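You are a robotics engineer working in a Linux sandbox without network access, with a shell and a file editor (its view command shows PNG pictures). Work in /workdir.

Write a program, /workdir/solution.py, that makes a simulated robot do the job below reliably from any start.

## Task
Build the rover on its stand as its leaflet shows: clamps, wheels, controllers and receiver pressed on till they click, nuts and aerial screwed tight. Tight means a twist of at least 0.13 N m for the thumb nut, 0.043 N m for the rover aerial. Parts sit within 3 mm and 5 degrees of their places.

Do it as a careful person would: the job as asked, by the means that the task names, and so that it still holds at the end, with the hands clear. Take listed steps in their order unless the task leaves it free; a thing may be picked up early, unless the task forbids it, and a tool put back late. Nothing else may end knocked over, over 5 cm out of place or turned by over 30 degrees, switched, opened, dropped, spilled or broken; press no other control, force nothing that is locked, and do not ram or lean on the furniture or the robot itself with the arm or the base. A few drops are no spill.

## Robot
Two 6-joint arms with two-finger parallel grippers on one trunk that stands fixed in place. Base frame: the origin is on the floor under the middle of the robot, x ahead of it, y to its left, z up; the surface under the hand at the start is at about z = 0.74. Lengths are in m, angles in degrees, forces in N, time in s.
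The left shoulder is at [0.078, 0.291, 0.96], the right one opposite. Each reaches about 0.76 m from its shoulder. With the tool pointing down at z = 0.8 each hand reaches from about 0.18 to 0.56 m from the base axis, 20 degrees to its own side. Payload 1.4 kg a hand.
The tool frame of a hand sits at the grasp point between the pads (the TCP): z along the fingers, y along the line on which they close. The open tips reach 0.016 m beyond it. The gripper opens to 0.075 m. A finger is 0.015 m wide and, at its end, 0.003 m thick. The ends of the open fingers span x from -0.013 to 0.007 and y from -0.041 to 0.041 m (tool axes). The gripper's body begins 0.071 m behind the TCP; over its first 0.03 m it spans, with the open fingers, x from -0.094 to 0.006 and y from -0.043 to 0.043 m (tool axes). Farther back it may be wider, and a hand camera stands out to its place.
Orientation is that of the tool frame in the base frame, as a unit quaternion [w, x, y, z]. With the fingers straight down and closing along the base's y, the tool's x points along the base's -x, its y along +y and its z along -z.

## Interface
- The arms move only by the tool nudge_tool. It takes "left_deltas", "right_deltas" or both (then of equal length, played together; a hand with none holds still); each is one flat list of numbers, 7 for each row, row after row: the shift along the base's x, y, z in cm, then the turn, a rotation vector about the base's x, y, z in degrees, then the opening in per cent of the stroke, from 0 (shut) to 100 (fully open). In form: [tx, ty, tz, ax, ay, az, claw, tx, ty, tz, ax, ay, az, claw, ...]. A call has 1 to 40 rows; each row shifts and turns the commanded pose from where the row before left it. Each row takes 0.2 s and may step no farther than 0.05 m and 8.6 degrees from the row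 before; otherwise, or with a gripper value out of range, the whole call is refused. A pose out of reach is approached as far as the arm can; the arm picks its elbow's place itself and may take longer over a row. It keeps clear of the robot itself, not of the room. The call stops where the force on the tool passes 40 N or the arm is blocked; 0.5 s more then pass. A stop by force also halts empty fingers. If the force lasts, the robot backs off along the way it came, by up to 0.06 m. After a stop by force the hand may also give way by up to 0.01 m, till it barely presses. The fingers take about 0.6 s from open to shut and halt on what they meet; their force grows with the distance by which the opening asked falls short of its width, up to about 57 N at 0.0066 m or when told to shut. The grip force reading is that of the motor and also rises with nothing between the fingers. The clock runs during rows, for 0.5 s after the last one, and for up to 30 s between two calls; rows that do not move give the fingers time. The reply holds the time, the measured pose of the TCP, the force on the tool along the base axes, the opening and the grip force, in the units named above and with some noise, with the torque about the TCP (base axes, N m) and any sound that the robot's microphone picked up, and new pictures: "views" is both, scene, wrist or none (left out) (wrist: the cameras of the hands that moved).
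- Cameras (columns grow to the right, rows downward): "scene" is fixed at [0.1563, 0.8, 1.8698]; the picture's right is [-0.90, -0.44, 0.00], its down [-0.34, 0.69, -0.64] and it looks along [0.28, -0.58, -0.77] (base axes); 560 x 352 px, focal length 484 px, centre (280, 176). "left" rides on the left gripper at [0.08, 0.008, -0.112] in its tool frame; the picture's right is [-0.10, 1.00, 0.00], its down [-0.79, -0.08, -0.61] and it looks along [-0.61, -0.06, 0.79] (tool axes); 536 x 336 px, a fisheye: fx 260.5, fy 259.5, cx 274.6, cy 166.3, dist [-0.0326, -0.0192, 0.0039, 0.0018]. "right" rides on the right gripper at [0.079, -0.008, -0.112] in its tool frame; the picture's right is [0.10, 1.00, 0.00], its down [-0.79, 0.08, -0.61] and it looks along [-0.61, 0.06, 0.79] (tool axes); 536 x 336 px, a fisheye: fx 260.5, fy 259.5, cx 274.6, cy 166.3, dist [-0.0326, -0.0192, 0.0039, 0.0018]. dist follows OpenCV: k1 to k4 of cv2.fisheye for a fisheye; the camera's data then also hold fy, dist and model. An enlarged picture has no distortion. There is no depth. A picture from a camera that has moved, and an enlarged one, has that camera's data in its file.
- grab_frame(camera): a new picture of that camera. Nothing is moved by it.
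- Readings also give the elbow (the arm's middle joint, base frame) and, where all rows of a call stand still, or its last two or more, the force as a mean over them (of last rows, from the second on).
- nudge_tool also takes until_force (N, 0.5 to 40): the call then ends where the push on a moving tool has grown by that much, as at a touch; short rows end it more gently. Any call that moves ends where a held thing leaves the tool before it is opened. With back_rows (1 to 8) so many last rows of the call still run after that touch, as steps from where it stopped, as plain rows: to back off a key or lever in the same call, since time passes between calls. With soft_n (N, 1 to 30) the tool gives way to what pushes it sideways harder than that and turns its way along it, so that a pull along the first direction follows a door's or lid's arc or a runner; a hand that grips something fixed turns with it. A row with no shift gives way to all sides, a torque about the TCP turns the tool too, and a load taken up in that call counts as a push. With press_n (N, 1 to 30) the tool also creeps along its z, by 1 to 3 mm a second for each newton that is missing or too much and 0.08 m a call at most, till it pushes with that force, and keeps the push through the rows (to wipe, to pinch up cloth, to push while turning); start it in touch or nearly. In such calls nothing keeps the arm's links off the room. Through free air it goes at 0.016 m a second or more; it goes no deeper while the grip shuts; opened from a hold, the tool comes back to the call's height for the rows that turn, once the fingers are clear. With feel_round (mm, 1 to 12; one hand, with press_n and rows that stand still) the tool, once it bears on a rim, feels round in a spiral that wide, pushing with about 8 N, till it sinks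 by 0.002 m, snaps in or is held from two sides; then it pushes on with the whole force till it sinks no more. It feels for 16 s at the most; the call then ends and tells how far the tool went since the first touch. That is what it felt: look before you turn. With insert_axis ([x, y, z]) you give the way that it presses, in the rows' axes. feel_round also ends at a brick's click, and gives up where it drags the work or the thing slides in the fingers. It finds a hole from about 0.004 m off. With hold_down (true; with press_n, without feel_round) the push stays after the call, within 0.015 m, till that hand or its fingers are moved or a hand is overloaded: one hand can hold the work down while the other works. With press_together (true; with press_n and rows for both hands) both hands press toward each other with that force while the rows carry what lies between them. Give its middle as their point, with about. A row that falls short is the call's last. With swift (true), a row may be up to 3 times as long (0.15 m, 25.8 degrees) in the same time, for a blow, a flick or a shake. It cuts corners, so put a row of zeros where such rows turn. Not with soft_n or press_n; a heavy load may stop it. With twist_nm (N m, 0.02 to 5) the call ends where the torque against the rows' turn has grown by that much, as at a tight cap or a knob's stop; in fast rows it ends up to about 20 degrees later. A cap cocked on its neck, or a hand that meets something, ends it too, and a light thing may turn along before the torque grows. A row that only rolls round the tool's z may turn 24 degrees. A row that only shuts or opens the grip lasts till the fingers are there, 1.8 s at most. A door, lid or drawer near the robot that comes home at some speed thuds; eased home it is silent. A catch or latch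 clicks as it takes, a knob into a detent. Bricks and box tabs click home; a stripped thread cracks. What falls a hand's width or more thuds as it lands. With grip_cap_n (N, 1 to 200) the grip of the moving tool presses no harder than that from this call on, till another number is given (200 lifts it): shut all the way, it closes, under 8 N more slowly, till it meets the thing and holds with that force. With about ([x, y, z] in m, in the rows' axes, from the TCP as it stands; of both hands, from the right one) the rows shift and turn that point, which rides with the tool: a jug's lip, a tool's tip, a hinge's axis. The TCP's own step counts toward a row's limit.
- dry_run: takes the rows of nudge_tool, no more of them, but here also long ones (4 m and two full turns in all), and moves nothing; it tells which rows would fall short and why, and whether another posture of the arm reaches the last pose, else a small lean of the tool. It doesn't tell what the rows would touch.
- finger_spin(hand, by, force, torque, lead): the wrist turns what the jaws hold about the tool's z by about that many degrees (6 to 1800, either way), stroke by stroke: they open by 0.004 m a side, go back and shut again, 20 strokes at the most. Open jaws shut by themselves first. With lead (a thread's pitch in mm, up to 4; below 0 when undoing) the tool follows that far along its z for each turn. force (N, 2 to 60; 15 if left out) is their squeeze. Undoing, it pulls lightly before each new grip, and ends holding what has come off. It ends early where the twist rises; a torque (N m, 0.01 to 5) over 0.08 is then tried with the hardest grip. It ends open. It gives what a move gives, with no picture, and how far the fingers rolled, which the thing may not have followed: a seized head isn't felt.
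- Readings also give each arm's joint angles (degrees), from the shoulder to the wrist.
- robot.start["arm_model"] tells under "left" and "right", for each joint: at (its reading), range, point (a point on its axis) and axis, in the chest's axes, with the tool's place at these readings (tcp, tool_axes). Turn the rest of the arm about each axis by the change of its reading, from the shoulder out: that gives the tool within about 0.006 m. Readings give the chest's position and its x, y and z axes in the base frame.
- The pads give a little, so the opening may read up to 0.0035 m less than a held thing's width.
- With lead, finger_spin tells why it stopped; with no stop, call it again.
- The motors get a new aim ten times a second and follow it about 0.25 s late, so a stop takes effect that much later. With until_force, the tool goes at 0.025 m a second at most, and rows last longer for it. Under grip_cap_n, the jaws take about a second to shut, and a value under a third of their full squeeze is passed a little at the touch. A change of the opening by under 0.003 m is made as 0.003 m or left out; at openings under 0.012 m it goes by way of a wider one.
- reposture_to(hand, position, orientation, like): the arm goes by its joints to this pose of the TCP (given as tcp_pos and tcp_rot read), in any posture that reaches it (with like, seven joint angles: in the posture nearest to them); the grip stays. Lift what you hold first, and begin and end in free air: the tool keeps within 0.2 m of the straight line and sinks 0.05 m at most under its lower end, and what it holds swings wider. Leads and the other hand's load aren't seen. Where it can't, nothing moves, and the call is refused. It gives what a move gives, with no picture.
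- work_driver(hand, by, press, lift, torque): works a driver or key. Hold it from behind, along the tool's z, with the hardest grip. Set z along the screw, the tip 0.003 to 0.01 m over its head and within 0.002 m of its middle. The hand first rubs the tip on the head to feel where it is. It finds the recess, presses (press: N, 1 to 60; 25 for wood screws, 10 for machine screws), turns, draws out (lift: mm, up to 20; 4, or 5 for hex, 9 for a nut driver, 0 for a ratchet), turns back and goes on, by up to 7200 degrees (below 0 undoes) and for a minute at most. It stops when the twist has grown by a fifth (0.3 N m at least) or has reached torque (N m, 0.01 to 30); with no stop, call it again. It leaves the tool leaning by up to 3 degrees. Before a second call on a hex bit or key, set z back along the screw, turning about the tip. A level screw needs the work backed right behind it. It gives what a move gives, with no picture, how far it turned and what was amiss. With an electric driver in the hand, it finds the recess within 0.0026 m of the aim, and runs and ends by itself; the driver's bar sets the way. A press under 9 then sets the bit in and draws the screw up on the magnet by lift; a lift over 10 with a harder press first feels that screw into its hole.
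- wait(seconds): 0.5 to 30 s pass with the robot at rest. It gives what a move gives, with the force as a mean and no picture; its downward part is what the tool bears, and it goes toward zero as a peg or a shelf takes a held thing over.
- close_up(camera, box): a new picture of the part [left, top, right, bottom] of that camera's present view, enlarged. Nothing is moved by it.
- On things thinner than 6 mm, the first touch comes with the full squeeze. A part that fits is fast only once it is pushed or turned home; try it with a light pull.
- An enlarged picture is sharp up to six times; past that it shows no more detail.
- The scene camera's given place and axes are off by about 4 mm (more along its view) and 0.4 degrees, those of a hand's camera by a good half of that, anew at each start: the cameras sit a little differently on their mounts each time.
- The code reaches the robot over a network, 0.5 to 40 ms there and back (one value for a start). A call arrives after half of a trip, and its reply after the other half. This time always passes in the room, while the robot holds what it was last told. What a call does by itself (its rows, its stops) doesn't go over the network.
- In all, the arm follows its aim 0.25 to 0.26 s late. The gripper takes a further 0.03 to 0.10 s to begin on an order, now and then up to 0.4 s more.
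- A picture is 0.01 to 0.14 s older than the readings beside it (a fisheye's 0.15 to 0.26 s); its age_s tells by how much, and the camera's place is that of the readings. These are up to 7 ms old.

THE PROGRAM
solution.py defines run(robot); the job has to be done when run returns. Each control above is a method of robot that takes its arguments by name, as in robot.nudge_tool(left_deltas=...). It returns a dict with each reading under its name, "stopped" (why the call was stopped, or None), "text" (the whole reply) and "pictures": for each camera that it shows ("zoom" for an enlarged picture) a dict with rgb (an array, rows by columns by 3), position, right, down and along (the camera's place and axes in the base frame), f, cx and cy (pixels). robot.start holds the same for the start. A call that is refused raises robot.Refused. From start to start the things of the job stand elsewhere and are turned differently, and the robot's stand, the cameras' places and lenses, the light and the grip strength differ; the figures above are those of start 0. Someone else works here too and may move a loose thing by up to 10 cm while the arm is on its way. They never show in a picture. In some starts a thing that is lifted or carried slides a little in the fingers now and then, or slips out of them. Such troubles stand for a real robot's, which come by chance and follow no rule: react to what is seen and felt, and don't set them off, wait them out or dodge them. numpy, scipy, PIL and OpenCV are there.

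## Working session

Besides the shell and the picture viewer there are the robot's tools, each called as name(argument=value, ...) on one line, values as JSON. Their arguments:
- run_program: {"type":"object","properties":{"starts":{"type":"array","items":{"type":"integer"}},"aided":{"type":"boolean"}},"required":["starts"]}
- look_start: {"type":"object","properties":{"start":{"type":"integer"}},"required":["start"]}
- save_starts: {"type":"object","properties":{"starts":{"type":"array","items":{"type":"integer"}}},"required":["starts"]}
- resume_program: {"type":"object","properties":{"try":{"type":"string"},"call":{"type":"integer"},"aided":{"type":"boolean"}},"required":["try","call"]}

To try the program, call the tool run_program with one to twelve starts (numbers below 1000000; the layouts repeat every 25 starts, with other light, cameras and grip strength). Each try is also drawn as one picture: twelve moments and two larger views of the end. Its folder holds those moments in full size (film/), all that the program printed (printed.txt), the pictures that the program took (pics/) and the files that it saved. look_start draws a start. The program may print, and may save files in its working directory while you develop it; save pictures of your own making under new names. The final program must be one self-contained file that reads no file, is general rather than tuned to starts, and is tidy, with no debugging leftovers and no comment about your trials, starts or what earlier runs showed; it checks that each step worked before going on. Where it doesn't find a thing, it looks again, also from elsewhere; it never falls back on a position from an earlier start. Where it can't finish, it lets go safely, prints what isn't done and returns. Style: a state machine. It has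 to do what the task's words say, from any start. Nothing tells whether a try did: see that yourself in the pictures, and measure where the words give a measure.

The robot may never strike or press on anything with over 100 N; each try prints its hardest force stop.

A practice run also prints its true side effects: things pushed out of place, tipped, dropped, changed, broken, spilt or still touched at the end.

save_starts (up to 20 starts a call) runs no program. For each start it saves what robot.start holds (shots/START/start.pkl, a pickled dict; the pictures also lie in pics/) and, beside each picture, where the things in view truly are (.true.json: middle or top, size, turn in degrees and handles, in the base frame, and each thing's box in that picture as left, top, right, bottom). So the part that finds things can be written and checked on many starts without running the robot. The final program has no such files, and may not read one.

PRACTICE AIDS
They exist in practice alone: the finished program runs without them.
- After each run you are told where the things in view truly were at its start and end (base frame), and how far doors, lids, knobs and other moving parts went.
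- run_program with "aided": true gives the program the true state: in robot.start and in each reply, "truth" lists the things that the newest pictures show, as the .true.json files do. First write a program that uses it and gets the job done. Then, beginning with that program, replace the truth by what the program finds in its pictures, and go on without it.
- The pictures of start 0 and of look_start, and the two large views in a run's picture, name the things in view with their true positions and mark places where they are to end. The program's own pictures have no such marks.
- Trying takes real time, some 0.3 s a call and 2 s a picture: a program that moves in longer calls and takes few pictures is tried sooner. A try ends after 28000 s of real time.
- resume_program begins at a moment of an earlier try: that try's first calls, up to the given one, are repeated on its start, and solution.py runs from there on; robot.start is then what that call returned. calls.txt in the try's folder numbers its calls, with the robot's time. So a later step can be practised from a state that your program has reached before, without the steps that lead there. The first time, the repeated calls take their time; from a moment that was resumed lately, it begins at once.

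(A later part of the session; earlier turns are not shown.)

```bash
cd /workdir; ls -la; ls src dev runs | head -100; wc -l src/*.py dev/*.py
```

```text
total 40
drwxr-xr-x  8 agent agent 4096 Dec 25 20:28 .
drwxr-xr-x 22 root  root  4096 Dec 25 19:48 ..
drwxr-xr-x  3 agent agent 4096 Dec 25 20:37 dev
drwxr-xr-x  2 agent agent 4096 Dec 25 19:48 pics
drwxr-xr-x 20 agent agent 4096 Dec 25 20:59 runs
drwxr-xr-x 14 agent agent 4096 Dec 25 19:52 shots
-rw-r--r--  1 agent agent  489 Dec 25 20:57 solution.py
drwxr-xr-x  3 agent agent 4096 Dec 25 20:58 src
drwxr-xr-x  3 agent agent 4096 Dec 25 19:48 start0
dev:
__pycache__
cal1.pkl
cal1.py
cal2.py
ch.pkl
deck.pkl
dv.py
ex.py
fr.py
kin.py
m_ch.py
meas.py
sheet.py
vis.py

runs:
002_start1
003_start0
004_start7
005_start7
006_start7
007_start1
007_start2
007_start4
007_start6
008_start1
008_start7
009_start1
010_start10
010_start3
010_start4
010_start5
010_start8
010_start9

src:
__pycache__
a_geometry.py
b_models.py
c_vision.py
d_arms.py
e_world.py
  147 src/a_geometry.py
  125 src/b_models.py
  257 src/c_vision.py
  203 src/d_arms.py
  151 src/e_world.py
   15 dev/cal1.py
   32 dev/cal2.py
   22 dev/dv.py
   55 dev/ex.py
    9 dev/fr.py
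   39 dev/kin.py
   26 dev/m_ch.py
   72 dev/meas.py
   17 dev/sheet.py
  121 dev/vis.py
 1291 total
```

```bash
cd /workdir; cat src/a_geometry.py src/b_models.py
```

```text
"""Builds the rover on its stand, step by step as its leaflet shows.

The arms read their own pose some degrees off, so everything is guided by sight: solid models of the parts
are fitted to the edges in enlarged pictures, and each sight of the chassis improves the arms' calibration.
Poses are 4 x 4 matrices in metres; angles are in degrees; the models are written in millimetres.
"""
import itertools
from types import SimpleNamespace

import cv2
import numpy as np
from scipy.spatial.transform import Rotation

MM = 0.001
UP = np.array([0.0, 0.0, 1.0])
TABLE = 0.74
STAND = 0.0325
SIDE = {'left': 1, 'right': -1}


# ---------------------------------------------------------------- poses

def rx(a):
    c, s = np.cos(np.radians(a)), np.sin(np.radians(a))
    return np.array([[1, 0, 0], [0, c, -s], [0, s, c]])


def ry(a):
    c, s = np.cos(np.radians(a)), np.sin(np.radians(a))
    return np.array([[c, 0, s], [0, 1, 0], [-s, 0, c]])


def rz(a):
    c, s = np.cos(np.radians(a)), np.sin(np.radians(a))
    return np.array([[c, -s, 0], [s, c, 0], [0, 0, 1]])


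def pose(R=None, p=(0, 0, 0)):
    M = np.eye(4)
    M[:3, 3] = p
    if R is not None:
        M[:3, :3] = R
    return M


def shift(x=0.0, y=0.0, z=0.0):
    """A pure shift, given in millimetres."""
    return pose(None, np.array([x, y, z]) * MM)


def inv(M):
    return pose(M[:3, :3].T, -M[:3, :3].T @ M[:3, 3])


def move(M, points):
    return points @ M[:3, :3].T + M[:3, 3]


def turn_vector(R):
    return np.degrees(Rotation.from_matrix(R).as_rotvec())


def turn_matrix(v):
    return cv2.Rodrigues(np.radians(np.asarray(v, float)))[0]


def small_pose(x):
    """The pose of six numbers: a turn in degrees and a shift in millimetres."""
    return pose(turn_matrix(x[:3]), np.asarray(x[3:]) * MM)


def six_numbers(M):
    return np.r_[turn_vector(M[:3, :3]), M[:3, 3] / MM]


def carry_over(M):
    """Takes the six numbers of a small motion from the frame M to the frame that M is given in."""
    R = M[:3, :3]
    return np.block([[R, np.zeros((3, 3))], [np.cross(M[:3, 3] / MM, R.T).T * np.pi / 180, R]])


def doubt(sigmas, frame=np.eye(4)):
    """The covariance of six independent errors that are given in the axes of frame."""
    A = carry_over(frame) * np.asarray(sigmas, float)
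    return A @ A.T


def heading(v):
    return np.degrees(np.arctan2(v[1], v[0]))


def wrap(a):
    return (a + 180) % 360 - 180


def tool_axes(yaw, lean, side=0.0):
    """Fingers down and camera behind, leaned outward about the closing line, then sideways, then turned."""
    return rz(yaw) @ ry(-lean) @ rx(side) @ np.diag([-1.0, 1.0, -1.0])


# ---------------------------------------------------------------- the arm's kinematics

UPPER, FORE, ELBOW_STEP, WRIST, HAND, CRANK = 0.264, 0.245, 0.06, 0.074, 0.1657, 0.044
LOW = np.array([-75.0, -88, 22, -88, 2, -118])
HIGH = np.array([75.0, 118, 150, 88, 178, 118])


def shoulder(hand):
    return np.array([0.06, 0.3 * SIDE[hand], 0.96])


def links(hand, q):
    """The frames after each joint, and last the TCP."""
    s = SIDE[hand]
    steps = [pose(rz(-s * q[0]), shoulder(hand)), pose(ry(q[1]), (0.02, 0, 0)), pose(ry(q[2]), (0, 0, UPPER)),
             pose(ry(q[3]), (-ELBOW_STEP, 0, FORE)), pose(rx(-s * (q[4] - 90)), (0, 0, WRIST)), pose(rz(-s * q[5])),
             pose(None, (CRANK, 0, HAND))]
    return list(itertools.accumulate(steps, np.matmul))


def forward(hand, q):
    return links(hand, q)[-1]


def inverse(hand, M):
    """The joint angles for a TCP pose, or for a stack of them. Out of reach, the elbow comes out straight."""
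    s, x, z = SIDE[hand], M[..., :3, 0].T, M[..., :3, 2].T
    w = (M[..., :3, 3] - shoulder(hand)).T - HAND * z - CRANK * x
    yaw = np.arctan2(w[1], w[0])
    (x_out, x_side), (z_out, z_side) = ((np.cos(yaw) * v[0] + np.sin(yaw) * v[1],
                                         np.cos(yaw) * v[1] - np.sin(yaw) * v[0]) for v in (x, z))
    pitch, swing = np.arctan2(z_out, z[2]) % (2 * np.pi), np.arcsin(np.clip(z_side, -1, 1))
    roll = np.arctan2(np.cos(swing) * x_side - np.sin(swing) * (np.sin(pitch) * x_out + np.cos(pitch) * x[2]),
                      np.cos(pitch) * x_out - np.sin(pitch) * x[2])
    out, up = np.hypot(w[0], w[1]) - 0.02 - WRIST * np.sin(pitch), w[2] - WRIST * np.cos(pitch)
    fore = np.hypot(FORE, ELBOW_STEP)
    bend = np.arccos(np.clip((out ** 2 + up ** 2 - UPPER ** 2 - fore ** 2) / (2 * UPPER * fore), -1, 1))
    lift = np.arctan2(out, up) - np.arctan2(fore * np.sin(bend), UPPER + fore * np.cos(bend))
    elbow = bend + np.arctan2(ELBOW_STEP, FORE)
    return np.degrees([-s * yaw, lift, elbow, pitch - lift - elbow, np.pi / 2 + s * swing, -s * roll]).T


def joint_motions(hand, q, frame):
    """For each joint (a column), the six numbers of the motion that one degree gives, in the axes of frame."""
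    s, back = -SIDE[hand], inv(frame)
    return np.array([sign * carry_over(back @ link)[:, axis]
                     for link, axis, sign in zip(links(hand, q), (2, 1, 1, 1, 0, 2), (s, 1, 1, 1, s, s))]).T
from a_geometry import *  #dev


# ---------------------------------------------------------------- solid models

class Solid:
    """A convex body between two matching polygons. An unseen one only hides and blocks."""

    def __init__(self, lower, upper, paint, seen=True):
        lower, upper = np.array(lower, float) * MM, np.array(upper, float) * MM
        n = len(lower)
        i = np.arange(n)
        j = (i + 1) % n
        self.corners = np.vstack([lower, upper])
        self.centre = self.corners.mean(0)
        self.radius = np.linalg.norm(self.corners - self.centre, axis=1).max()
        caps = [np.cross(p - p.mean(0), p[j] - p.mean(0)).sum(0) for p in (lower, upper)]
        normals = np.vstack([caps, np.cross(upper[j] - lower, upper - lower[j])])
        normals /= np.linalg.norm(normals, axis=1)[:, None]
        anchors = np.vstack([lower[0], upper[0], lower])
        self.normals = normals * np.sign(((anchors - self.centre) * normals).sum(1))[:, None]
        self.offsets = (anchors * self.normals).sum(1)
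        self.edges = np.vstack([np.c_[i, j, 0 * i, 2 + i], np.c_[n + i, n + j, 0 * i + 1, 2 + i],
                                np.c_[j, n + j, 2 + i, 2 + j]])
        self.sharp = (normals[self.edges[:, 2]] * normals[self.edges[:, 3]]).sum(1) ** 2 < 0.72
        self.paint, self.seen = paint, seen

    def moved(self, M):
        return Solid(*np.split(move(M, self.corners) / MM, 2), self.paint, self.seen)


def span(half, at=0.0):
    return at - half, at + half


def taper(lower, upper, zs, paint, seen=True):
    """A body between two upright rectangles, each given as (xs, ys)."""
    rings = [[(xs[0], ys[0], z), (xs[1], ys[0], z), (xs[1], ys[1], z), (xs[0], ys[1], z)]
             for (xs, ys), z in zip((lower, upper), zs)]
    return Solid(*rings, paint, seen)


def box(xs, ys, zs, paint, seen=True):
    return taper((xs, ys), (xs, ys), zs, paint, seen)


def rod(radii, zs, paint, x=0.0, sides=24, seen=True):
    a = np.arange(sides) * 2 * np.pi / sides
    rings = [np.c_[x + r * np.cos(a), r * np.sin(a), 0 * a + z] for r, z in zip(np.broadcast_to(radii, 2), zs)]
    return Solid(*rings, paint, seen)


def fence(x, inner, outer, zs, paint, y=0.0):
    return ([box(span(outer[0], x), (y + s * inner[1], y + s * outer[1]), zs, paint) for s in (-1, 1)]
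            + [box((x + s * inner[0], x + s * outer[0]), span(outer[1], y), zs, paint) for s in (-1, 1)])


AXLE, POST, POST_TOP, STUD_TOP, SOCKET_TOP = 62.1, 43.55, 33.2, 44.9, 20.35
DECK_FLOOR, MAST, MAST_FOOT, MAST_TOP = 3.0, 72.8, 8.2, 14.7


def chassis_model():
    solids = [box(span(91.8), span(52.07), (-2.6, 0), 'dark'), box((-92, -88.3), span(51.9), (0, 6.4), 'orange'),
              *fence(0, (35.5, 18), (37.7, 20.2), (0, 5.4), 'dark')]
    for s in (-1, 1):
        wall = (s * 49.3, s * 52.07)
        solids += [box(span(AXLE - 4.6), wall, (0, 15.6), 'dark'),
                   *fence(s * AXLE, (7.46, 3.1), (10.04, 6.04), (0, SOCKET_TOP), 'dark'),
                   rod(4.55, (0, POST_TOP), 'brass', s * POST, 6),
                   rod(2.5, (POST_TOP, STUD_TOP - 1.5), 'steel', s * POST),
                   rod((2.5, 1.5), (STUD_TOP - 1.5, STUD_TOP), 'steel', s * POST),
                   box(span(25.9), (s * 52.7, s * 59.9), (-32.5, 4.7), 'wood'),
                   box((s * 92.2, s * 98.4), span(16.9), (-32.5, 4.7), 'wood')]
        for e in (-1, 1):
            solids += [box((e * (AXLE + 4.6), e * 88), wall, (0, 15.6), 'dark'),
                       box(span(4.6, e * AXLE), wall, (0, 5), 'dark')]
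            solids += [box((e * AXLE + k * 10.43, e * AXLE + k * 13), (s * 6.5, s * 49.3), (0, 7), 'dark')
                       for k in (-1, 1)]
    return solids


MODELS = {
    'chassis': chassis_model(),
    'motor': [rod((9, 10), (-28.5, -27.5), 'black'), rod(10, (-27.5, -24.7), 'black'), rod(10, (-24.7, -19.6), 'steel'),
              rod(10, (-19.6, -9.7), 'red'), rod(10, (-9.7, -3.6), 'steel'),
              box(span(9.85), span(9.85), (-3.6, 12.6), 'brass'), rod(3.5, (12.6, 18), 'brass'),
              rod(2.5, (18, 27), 'steel'), rod((2.5, 1.5), (27, 28.5), 'steel')],
    'clamp': [box(span(37.9), span(7.85), (0, 8.4), 'orange'), box(span(3), span(7.2), (-11, 0), 'orange'),
              taper((span(1.9), span(6)), (span(3), span(7.2)), (-12, -11), 'orange')],
    'wheel': [rod(27.2, span(10), 'black', sides=48), rod(19.4, span(10.05), 'yellow', sides=36)],
    'battery': [box(span(34.9), span(17.4), (0, 18.7), 'blue')],
    'deck': [box(span(88), span(26.05), (0, DECK_FLOOR), 'blue'),
             *[box(span(88), (s * 23.8, s * 26.05), (DECK_FLOOR, 9.45), 'blue') for s in (-1, 1)],
             *fence(15.7, (10.9, 15.9), (13.1, 18.05), (DECK_FLOOR, 7.4), 'blue'),
             *fence(-15.3, (10.9, 15.9), (13.1, 18.05), (DECK_FLOOR, 7.4), 'blue'),
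             *fence(-71.4, (10.9, 17.4), (13.1, 19.55), (DECK_FLOOR, 7.4), 'blue'),
             *[rod(3, (0.01, DECK_FLOOR + 0.01), 'hole', s * POST) for s in (-1, 1)],
             rod(6.5, (DECK_FLOOR, MAST_FOOT), 'brass', MAST, 6), rod(2.5, (MAST_FOOT, MAST_TOP - 1.5), 'steel', MAST),
             rod((2.5, 1.5), (MAST_TOP - 1.5, MAST_TOP), 'steel', MAST)],
    'nut': [rod(9.8, (0.5, 12.5), 'red'), rod(2.85, (1, 12.52), 'hole')],
    'controller': [box(span(15.45), span(10.7), (0, 7.1), 'red'), box(span(13.45), span(9.8), (7.1, 8.7), 'steel'),
                   *[box(span(0.47, 3.71 * k), span(9.8), (8.7, 16.4), 'steel') for k in np.arange(-3.5, 4)]],
    'receiver': [box(span(17), span(10.75), (0, 12.3), 'dark'), box((-15, 6), span(8.9), (12.3, 12.32), 'white')],
    'aerial': [rod(6.1, (0, 25), 'black'), rod((6.1, 4.3), (25, 30), 'black'), rod((4.3, 3.5), (30, 73), 'black'),
               rod((3.5, 2), (73, 75), 'black')],
    'holder': [box(span(20), span(20), (0, 2.7), 'wood'), *fence(0, (7.8, 7.8), (12.2, 12.2), (2.7, 13.9), 'wood')],
    'rack': [box((-33, 139), span(48), (0, 5), 'wood'), *fence(73, (8.3, 4.4), (15, 11), (5, 16.7), 'wood'),
             rod(2.2, (5, 14), 'wood', 122, 8),
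             *[s for y in (-26, 26) for s in fence(0, (22, 11.5), (25.5, 15), (5, 10), 'wood', y)]],
}
CONTENTS = {'rack': [('wheel', pose(rx(-90), (0, y * MM, 32.3 * MM))) for y in (-26, 26)],
            'holder': [('aerial', shift(z=2.7))]}

FINGER = [((-5.6, 6), (0, 2.8), 16), ((-22, 6), (0, 6.4), -5.5), ((-40.5, 6), (0.85, 15.8), -30),
          ((-94, 6), (3, 27), -70)]
PALM = [box((-100, 6.5), span(45), (-102, -70), 'finger', False),
        box((-100, -14), span(30), (-200, -102), 'finger', False),
        box((-14, 80), span(14), (-136, -124), 'finger', False),
        box(span(14, 84), span(22), (-132, -104), 'finger', False)]


def fingers(width, paint='finger'):
    """The two fingers in the tool's frame, at an opening given in metres."""
    sides = [[((xs, [s * (y + width / MM / 2) for y in ys]), z) for xs, ys, z in FINGER] for s in (-1, 1)]
    return [taper(a[0], b[0], (a[1], b[1]), paint, b[1] > -40) for rings in sides for a, b in zip(rings, rings[1:])]
```

```bash
cd /workdir; cat src/c_vision.py
```

```text
from b_models import *  #dev


# ---------------------------------------------------------------- seeing

HUES = {'red': (0, 14, 0.45), 'orange': (25, 9, 0.5), 'wood': (32, 10, 0.25), 'brass': (48, 12, 0.3),
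        'yellow': (48, 10, 0.5), 'blue': (216, 16, 0.3)}
PAINTS = list(HUES) + ['dark', 'black', 'white']
DIRECTIONS = 8


def ramp(x, low, high):
    return np.clip((x - low) / (high - low), 0, 1)


def camera_pose(picture):
    u, _, w = np.linalg.svd(np.array([picture['right'], picture['down'], picture['along']], float).T)
    return pose(u @ w, picture['position'])


def table_colour(rgb):
    """The colour of the bare table: that of the bright and nearly grey part of a picture."""
    pixels = rgb[::4, ::4].reshape(-1, 3).astype(float) + 1
    greyish = pixels[pixels.min(1) > 0.62 * pixels.max(1)]
    pixels = greyish if len(greyish) > 50 else pixels
    level = pixels.sum(1)
    return np.median(pixels[level >= 0.7 * np.percentile(level, 85)], axis=0)


class View:
    """A picture without distortion, with the maps that models are matched against."""

    def __init__(self, rgb, f, centre, place, grey=None):
        self.rgb, self.f, self.centre, self.pose = np.asarray(rgb), f, np.array(centre, float), place
        self.size = np.array(self.rgb.shape[1::-1])
        self.smooth = cv2.GaussianBlur(self.rgb.astype(np.float32), (0, 0), 0.8)
        self.tone = np.sqrt(self.smooth + 4)
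        self.grey = table_colour(self.rgb) if grey is None else grey
        self.layers = {}

    def pixel(self, points):
        return self.f * points[..., :2] / np.maximum(points[..., 2:], 1e-3) + self.centre

    def ray(self, uv):
        xy = (np.asarray(uv, float) - self.centre) / self.f
        return np.concatenate([xy, np.ones_like(xy[..., :1])], -1)

    def inside(self, uv, margin=4):
        return (uv > margin).all(-1) & (uv < self.size - 1 - margin).all(-1)

    def crop(self, uv, half):
        low = np.maximum(uv - half, 0).astype(int)
        u, v = (slice(a, int(b + half) + 1) for a, b in zip(low, uv))
        return View(self.rgb[v, u], self.f, self.centre - low, self.pose, self.grey)

    def ground(self, uv, height):
        """Where the rays of pixels meet a level plane."""
        rays = self.ray(uv) @ self.pose[:3, :3].T
        return self.pose[:3, 3] + rays * (height - self.pose[2, 3]) / np.minimum(rays[..., 2:], -1e-3)

    def paints(self):
        """For each paint, how much each pixel looks like it (0 to 1)."""
        if 'paints' not in self.layers:
            hue, sat, val = cv2.split(cv2.cvtColor(self.smooth / self.grey.astype(np.float32), cv2.COLOR_RGB2HSV))
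            maps = [ramp(np.abs(wrap(hue - h)), 1.6 * w, 0.8 * w) * ramp(sat, 0.6 * s, s) * ramp(val, 0.1, 0.2)
                    for h, w, s in HUES.values()]
            plain = ramp(sat, 0.55, 0.35)
            maps += [ramp(val, 0.8, 0.6) * plain, ramp(val, 0.7, 0.45) * plain, ramp(val, 0.8, 1) * ramp(sat, 0.3, 0.15)]
            self.layers['paints'] = np.array(maps, np.float32)
        return self.layers['paints']

    def maps(self, cell):
        """Edge strength by direction, then the paints, all shrunk to cells of that many pixels."""
        if cell not in self.layers:
            def shrink(image):
                return cv2.resize(image, None, fx=1 / cell, fy=1 / cell, interpolation=cv2.INTER_AREA)
            tone = cv2.GaussianBlur(self.tone, (0, 0), 0.25 * cell + 0.3)
            gx, gy = cv2.Sobel(tone, -1, 1, 0) / 4, cv2.Sobel(tone, -1, 0, 1) / 4
            xx, xy, yy = (gx * gx).sum(2), (gx * gy).sum(2), (gy * gy).sum(2)
            angles = np.arange(DIRECTIONS) * np.pi / DIRECTIONS
            power = [xx * np.cos(a) ** 2 + yy * np.sin(a) ** 2 + xy * np.sin(2 * a) for a in angles]
            edges = [(2 * p - xx - yy) / (xx + yy + 0.2) for p in power]
            edges = [cv2.GaussianBlur(shrink(np.maximum(e, -0.3).astype(np.float32)), (0, 0), 0.7) for e in edges]
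            self.layers[cell] = np.array(edges + [shrink(p) for p in self.paints()])
        return self.layers[cell]


def view_of(picture):
    return View(picture['rgb'], picture['f'], (picture['cx'], picture['cy']), camera_pose(picture))


def cast(bodies, rays):
    """Depth, normal and paint where camera rays (z = 1) first meet bodies: (solids, pose in the camera)."""
    depth, normal, paint = np.full(len(rays), 9.0), np.zeros((len(rays), 3)), np.full(len(rays), '', 'U8')
    unit = rays / np.linalg.norm(rays, axis=1)[:, None]
    for solids, M in bodies:
        eye, local = inv(M)[:3, 3], rays @ M[:3, :3]
        for s in solids:
            c = move(M, s.centre)
            near = np.nonzero(c @ c - (unit @ c) ** 2 < s.radius ** 2)[0]
            if len(near):
                slope = local[near] @ s.normals.T
                t = (s.offsets - s.normals @ eye) / np.where(np.abs(slope) < 1e-12, 1e-12, slope)
                enter = np.where(slope < 0, t, -np.inf)
                face, first = enter.argmax(1), enter.max(1)
                hit = (first < np.where(slope >= 0, t, np.inf).min(1)) & (first > 0) & (first < depth[near] - 1e-6)
                k = near[hit]
                depth[k], normal[k], paint[k] = first[hit], s.normals[face[hit]] @ M[:3, :3].T, s.paint
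    return depth, normal, paint


def across(view, M, points, tangents):
    """The pixels of edge points and the unit normals of their edges in the picture."""
    uv = view.pixel(move(M, points))
    along = view.pixel(move(M, points + 1e-4 * tangents)) - uv
    return uv, along[:, ::-1] * (1, -1) / (np.linalg.norm(along, axis=1)[:, None] + 1e-12)


def outline(view, solids, M, others=(), count=500):
    """Points on the model's visible edges and the edges' directions, in the model's frame."""
    eye = inv(M)[:3, 3]
    ends = []
    for s in solids:
        if s.seen:
            front = s.normals @ eye > s.offsets
            one, two = front[s.edges[:, 2]], front[s.edges[:, 3]]
            ends.append(s.corners[s.edges[(one != two) | (one & s.sharp), :2]])
    A, B = np.vstack(ends).transpose(1, 0, 2)
    length = np.clip(np.linalg.norm(view.pixel(move(M, B)) - view.pixel(move(M, A)), axis=1), 1e-6, 1000)
    total = np.cumsum(length)
    marks = np.arange(0.5, total[-1], max(3.0, total[-1] / (3 * count)))
    e = np.searchsorted(total, marks)
    points = B[e] + ((total[e] - marks) / length[e])[:, None] * (A - B)[e]
    tangents = (B - A)[e] / np.linalg.norm((B - A)[e], axis=1)[:, None]
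    uv, normal = across(view, M, points, tangents)
    z = move(M, points)[:, 2]
    keep = view.inside(uv) & (z > 0.02)
    points, tangents, uv, normal, z = points[keep], tangents[keep], uv[keep], normal[keep], z[keep]
    hits = cast([(solids, M), *others], view.ray(np.vstack([uv, uv - normal, uv + normal])))
    depth, facing, paint = (a.reshape((3, len(points)) + a.shape[1:]) for a in hits)
    differ = ((np.abs(depth[1] - depth[2]) > 12 * z / view.f) | ((facing[1] * facing[2]).sum(1) < 0.85)
              | (paint[1] != paint[2]))
    keep = (depth[0] > z - 0.2 * MM) & differ & (paint[1:] != 'finger').all(0)
    return points[keep], tangents[keep]


def patches(view, solids, M, others=(), count=150):
    """Points spread over the model's visible painted faces (in its frame), and the number of their paint."""
    uv = view.pixel(move(M, np.vstack([s.corners for s in solids])))
    low, high = np.clip(uv.min(0), 0, view.size), np.clip(uv.max(0), 0, view.size)
    step = max(np.sqrt(np.prod(high - low) / (2.5 * count)), 1.0)
    grid = np.stack(np.meshgrid(*[np.arange(a, b + 1, step) for a, b in zip(low, high)]), -1).reshape(-1, 2)
    rays = view.ray(grid)
    depth, _, paint = cast([(solids, M)], rays)
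    keep = np.isin(paint, PAINTS) & (depth < cast(others, rays)[0])
    return move(inv(M), rays[keep] * depth[keep, None]), np.array([PAINTS.index(p) for p in paint[keep]], int)


def paint_match(view, solids, M, others=()):
    """How well the picture has the model's paints where the model is (0 to 1)."""
    points, paint = patches(view, solids, M, others)
    if len(points) < 5:
        return 0.0
    u, v = np.clip(np.round(view.pixel(move(M, points))), 0, view.size - 1).astype(int).T
    return float(view.paints()[paint, v, u].mean())


def find_edges(view, uv, normal, reach):
    """The offset along each normal to the likeliest edge within reach (pixels), and that edge's strength."""
    steps = np.arange(-np.ceil(reach) - 2, np.ceil(reach) + 2.5)
    along = normal[:, ::-1] * (1, -1)
    grid = (uv[:, None, None] + normal[:, None, None] * steps[:, None, None]
            + along[:, None, None] * np.arange(-3, 3.1, 1.5)[:, None])
    profile = cv2.remap(view.tone, grid.reshape(len(uv), -1, 2).astype(np.float32), None, cv2.INTER_LINEAR,
                        borderMode=cv2.BORDER_REPLICATE).reshape(grid.shape[:3] + (3,)).mean(2)
    g = np.linalg.norm(profile[:, 2:] - profile[:, :-2], axis=2)
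    peak = (g[:, 1:-1] >= g[:, :-2]) & (g[:, 1:-1] >= g[:, 2:])
    k = (peak * np.minimum(g[:, 1:-1], 1.5) * np.exp(-(steps[2:-2] / reach) ** 2)).argmax(1)
    i = np.arange(len(uv))
    a, b, c = g[i, k], g[i, k + 1], g[i, k + 2]
    return steps[k + 2] + np.clip(0.5 * (a - c) / np.minimum(a - 2 * b + c, -1e-6), -1, 1), b * peak[i, k]


class Fit:
    """A model's pose in the camera, what the edges tell about it, and the share of them that was found."""

    def __init__(self, M, information=None, found=0.0, surprise=0.0):
        self.pose, self.information, self.found, self.surprise = M, information, found, surprise

    def merit(self):
        return self.found - 0.004 * self.surprise


def snap(view, solids, M, guess, covariance, others=(), reaches=(6, 5, 4, 3, 3, 2, 2)):
    """Pulls a model from the pose M onto the picture's edges, held by the guess and its covariance."""
    prior = np.linalg.inv(covariance)
    for i, reach in enumerate(reaches):
        if i in (0, len(reaches) - 3):
            points, tangents = outline(view, solids, M, others)
            if len(points) < 12:
                return Fit(M)
        uv, normal = across(view, M, points, tangents)
        offset, strength = find_edges(view, uv, normal, reach)
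        p = move(M, points)
        slope = np.c_[normal, -(normal * p[:, :2]).sum(1) / p[:, 2]] @ M[:3, :3] * (view.f / p[:, 2:])
        J = np.c_[np.cross(points, slope) * np.pi / 180, slope * MM]
        noise = np.hypot(0.4, 0.12 * MM * view.f / p[:, 2]) * np.sqrt(max(1.0, len(p) / 80))
        weight = np.minimum(strength / 0.6, 1) ** 2 / (1 + (2.5 * offset / reach) ** 2) ** 2 / noise ** 2
        information = J.T @ (J * weight[:, None])
        away = six_numbers(inv(guess) @ M)
        M = M @ small_pose(np.linalg.solve(information + prior, J.T @ (weight * offset) - prior @ away))
    close = np.abs(offset) < np.maximum(1.0, 0.25 * MM * view.f / p[:, 2])
    return Fit(M, information, float(np.mean(close & (strength > 0.25))), float(away @ prior @ away))


def slide(view, M, edges, faces, cell, reach):
    """The best shift (pixels) within reach of a model's edges and paints over the picture, and its score."""
    maps = view.maps(cell)
    uv, normal = across(view, M, *edges)
    direction = np.round(np.arctan2(normal[:, 1], normal[:, 0]) / np.pi * DIRECTIONS).astype(int) % DIRECTIONS
    layer = np.r_[direction, DIRECTIONS + faces[1]]
    weight = np.r_[np.full(len(uv), 1 / max(len(uv), 1)), np.full(len(faces[1]), 0.4 / max(len(faces[1]), 1))]
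    u, v = np.round((np.vstack([uv, view.pixel(move(M, faces[0]))]) + 0.5) / cell - 0.5).astype(int).T
    steps = np.arange(-int(reach / cell) - 1, int(reach / cell) + 2)
    rows = np.clip(v[:, None] + steps, 0, maps.shape[1] - 1)
    columns = np.clip(u[:, None] + steps, 0, maps.shape[2] - 1)
    score = np.tensordot(weight, maps[layer[:, None, None], rows[:, :, None], columns[:, None, :]], 1)
    score -= 0.04 * (steps[:, None] ** 2 + steps ** 2) / steps[-1] ** 2
    j, i = np.unravel_index(score.argmax(), score.shape)
    return np.array([steps[i], steps[j]]) * cell, score[j, i]


def locate(view, solids, guess, covariance, others=(), tries=60):
    """Finds a model near a guess of its pose in the camera: a wide search first, then the best finds are snapped."""
    edges = outline(view, solids, guess, others, 150)
    if len(edges[0]) < 12:
        return Fit(guess)
    faces = patches(view, solids, guess, others, 80)
    middle = edges[0].mean(0)
    draws = np.random.default_rng(0).multivariate_normal(np.zeros(6), covariance, tries, method='eigh')
    poses = [guess] + [guess @ small_pose(x) for x in draws]
    home = view.pixel(move(guess, middle))
    reach = 2.6 * np.std([view.pixel(move(M, middle)) - home for M in poses], axis=0).max() + 4
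    cell = int(np.clip(reach / 14, 2, 6))

    def centred(M, target):
        p = move(M, middle)
        return pose(None, view.ray(target) * p[2] - p) @ M

    finds = []
    for M in poses:
        step, score = slide(view, centred(M, home), edges, faces, cell, reach)
        finds.append((score, centred(M, home + step)))
    finds.sort(key=lambda f: -f[0])
    reaches = (3 * cell + 2, 2 * cell + 2, 2 * cell, 5, 4, 3, 3, 2, 2)
    best = max((snap(view, solids, M, guess, covariance, others, reaches) for _, M in finds[:5]), key=Fit.merit)
    return max([best, snap(view, solids, best.pose, guess, covariance, others)], key=Fit.merit)
```

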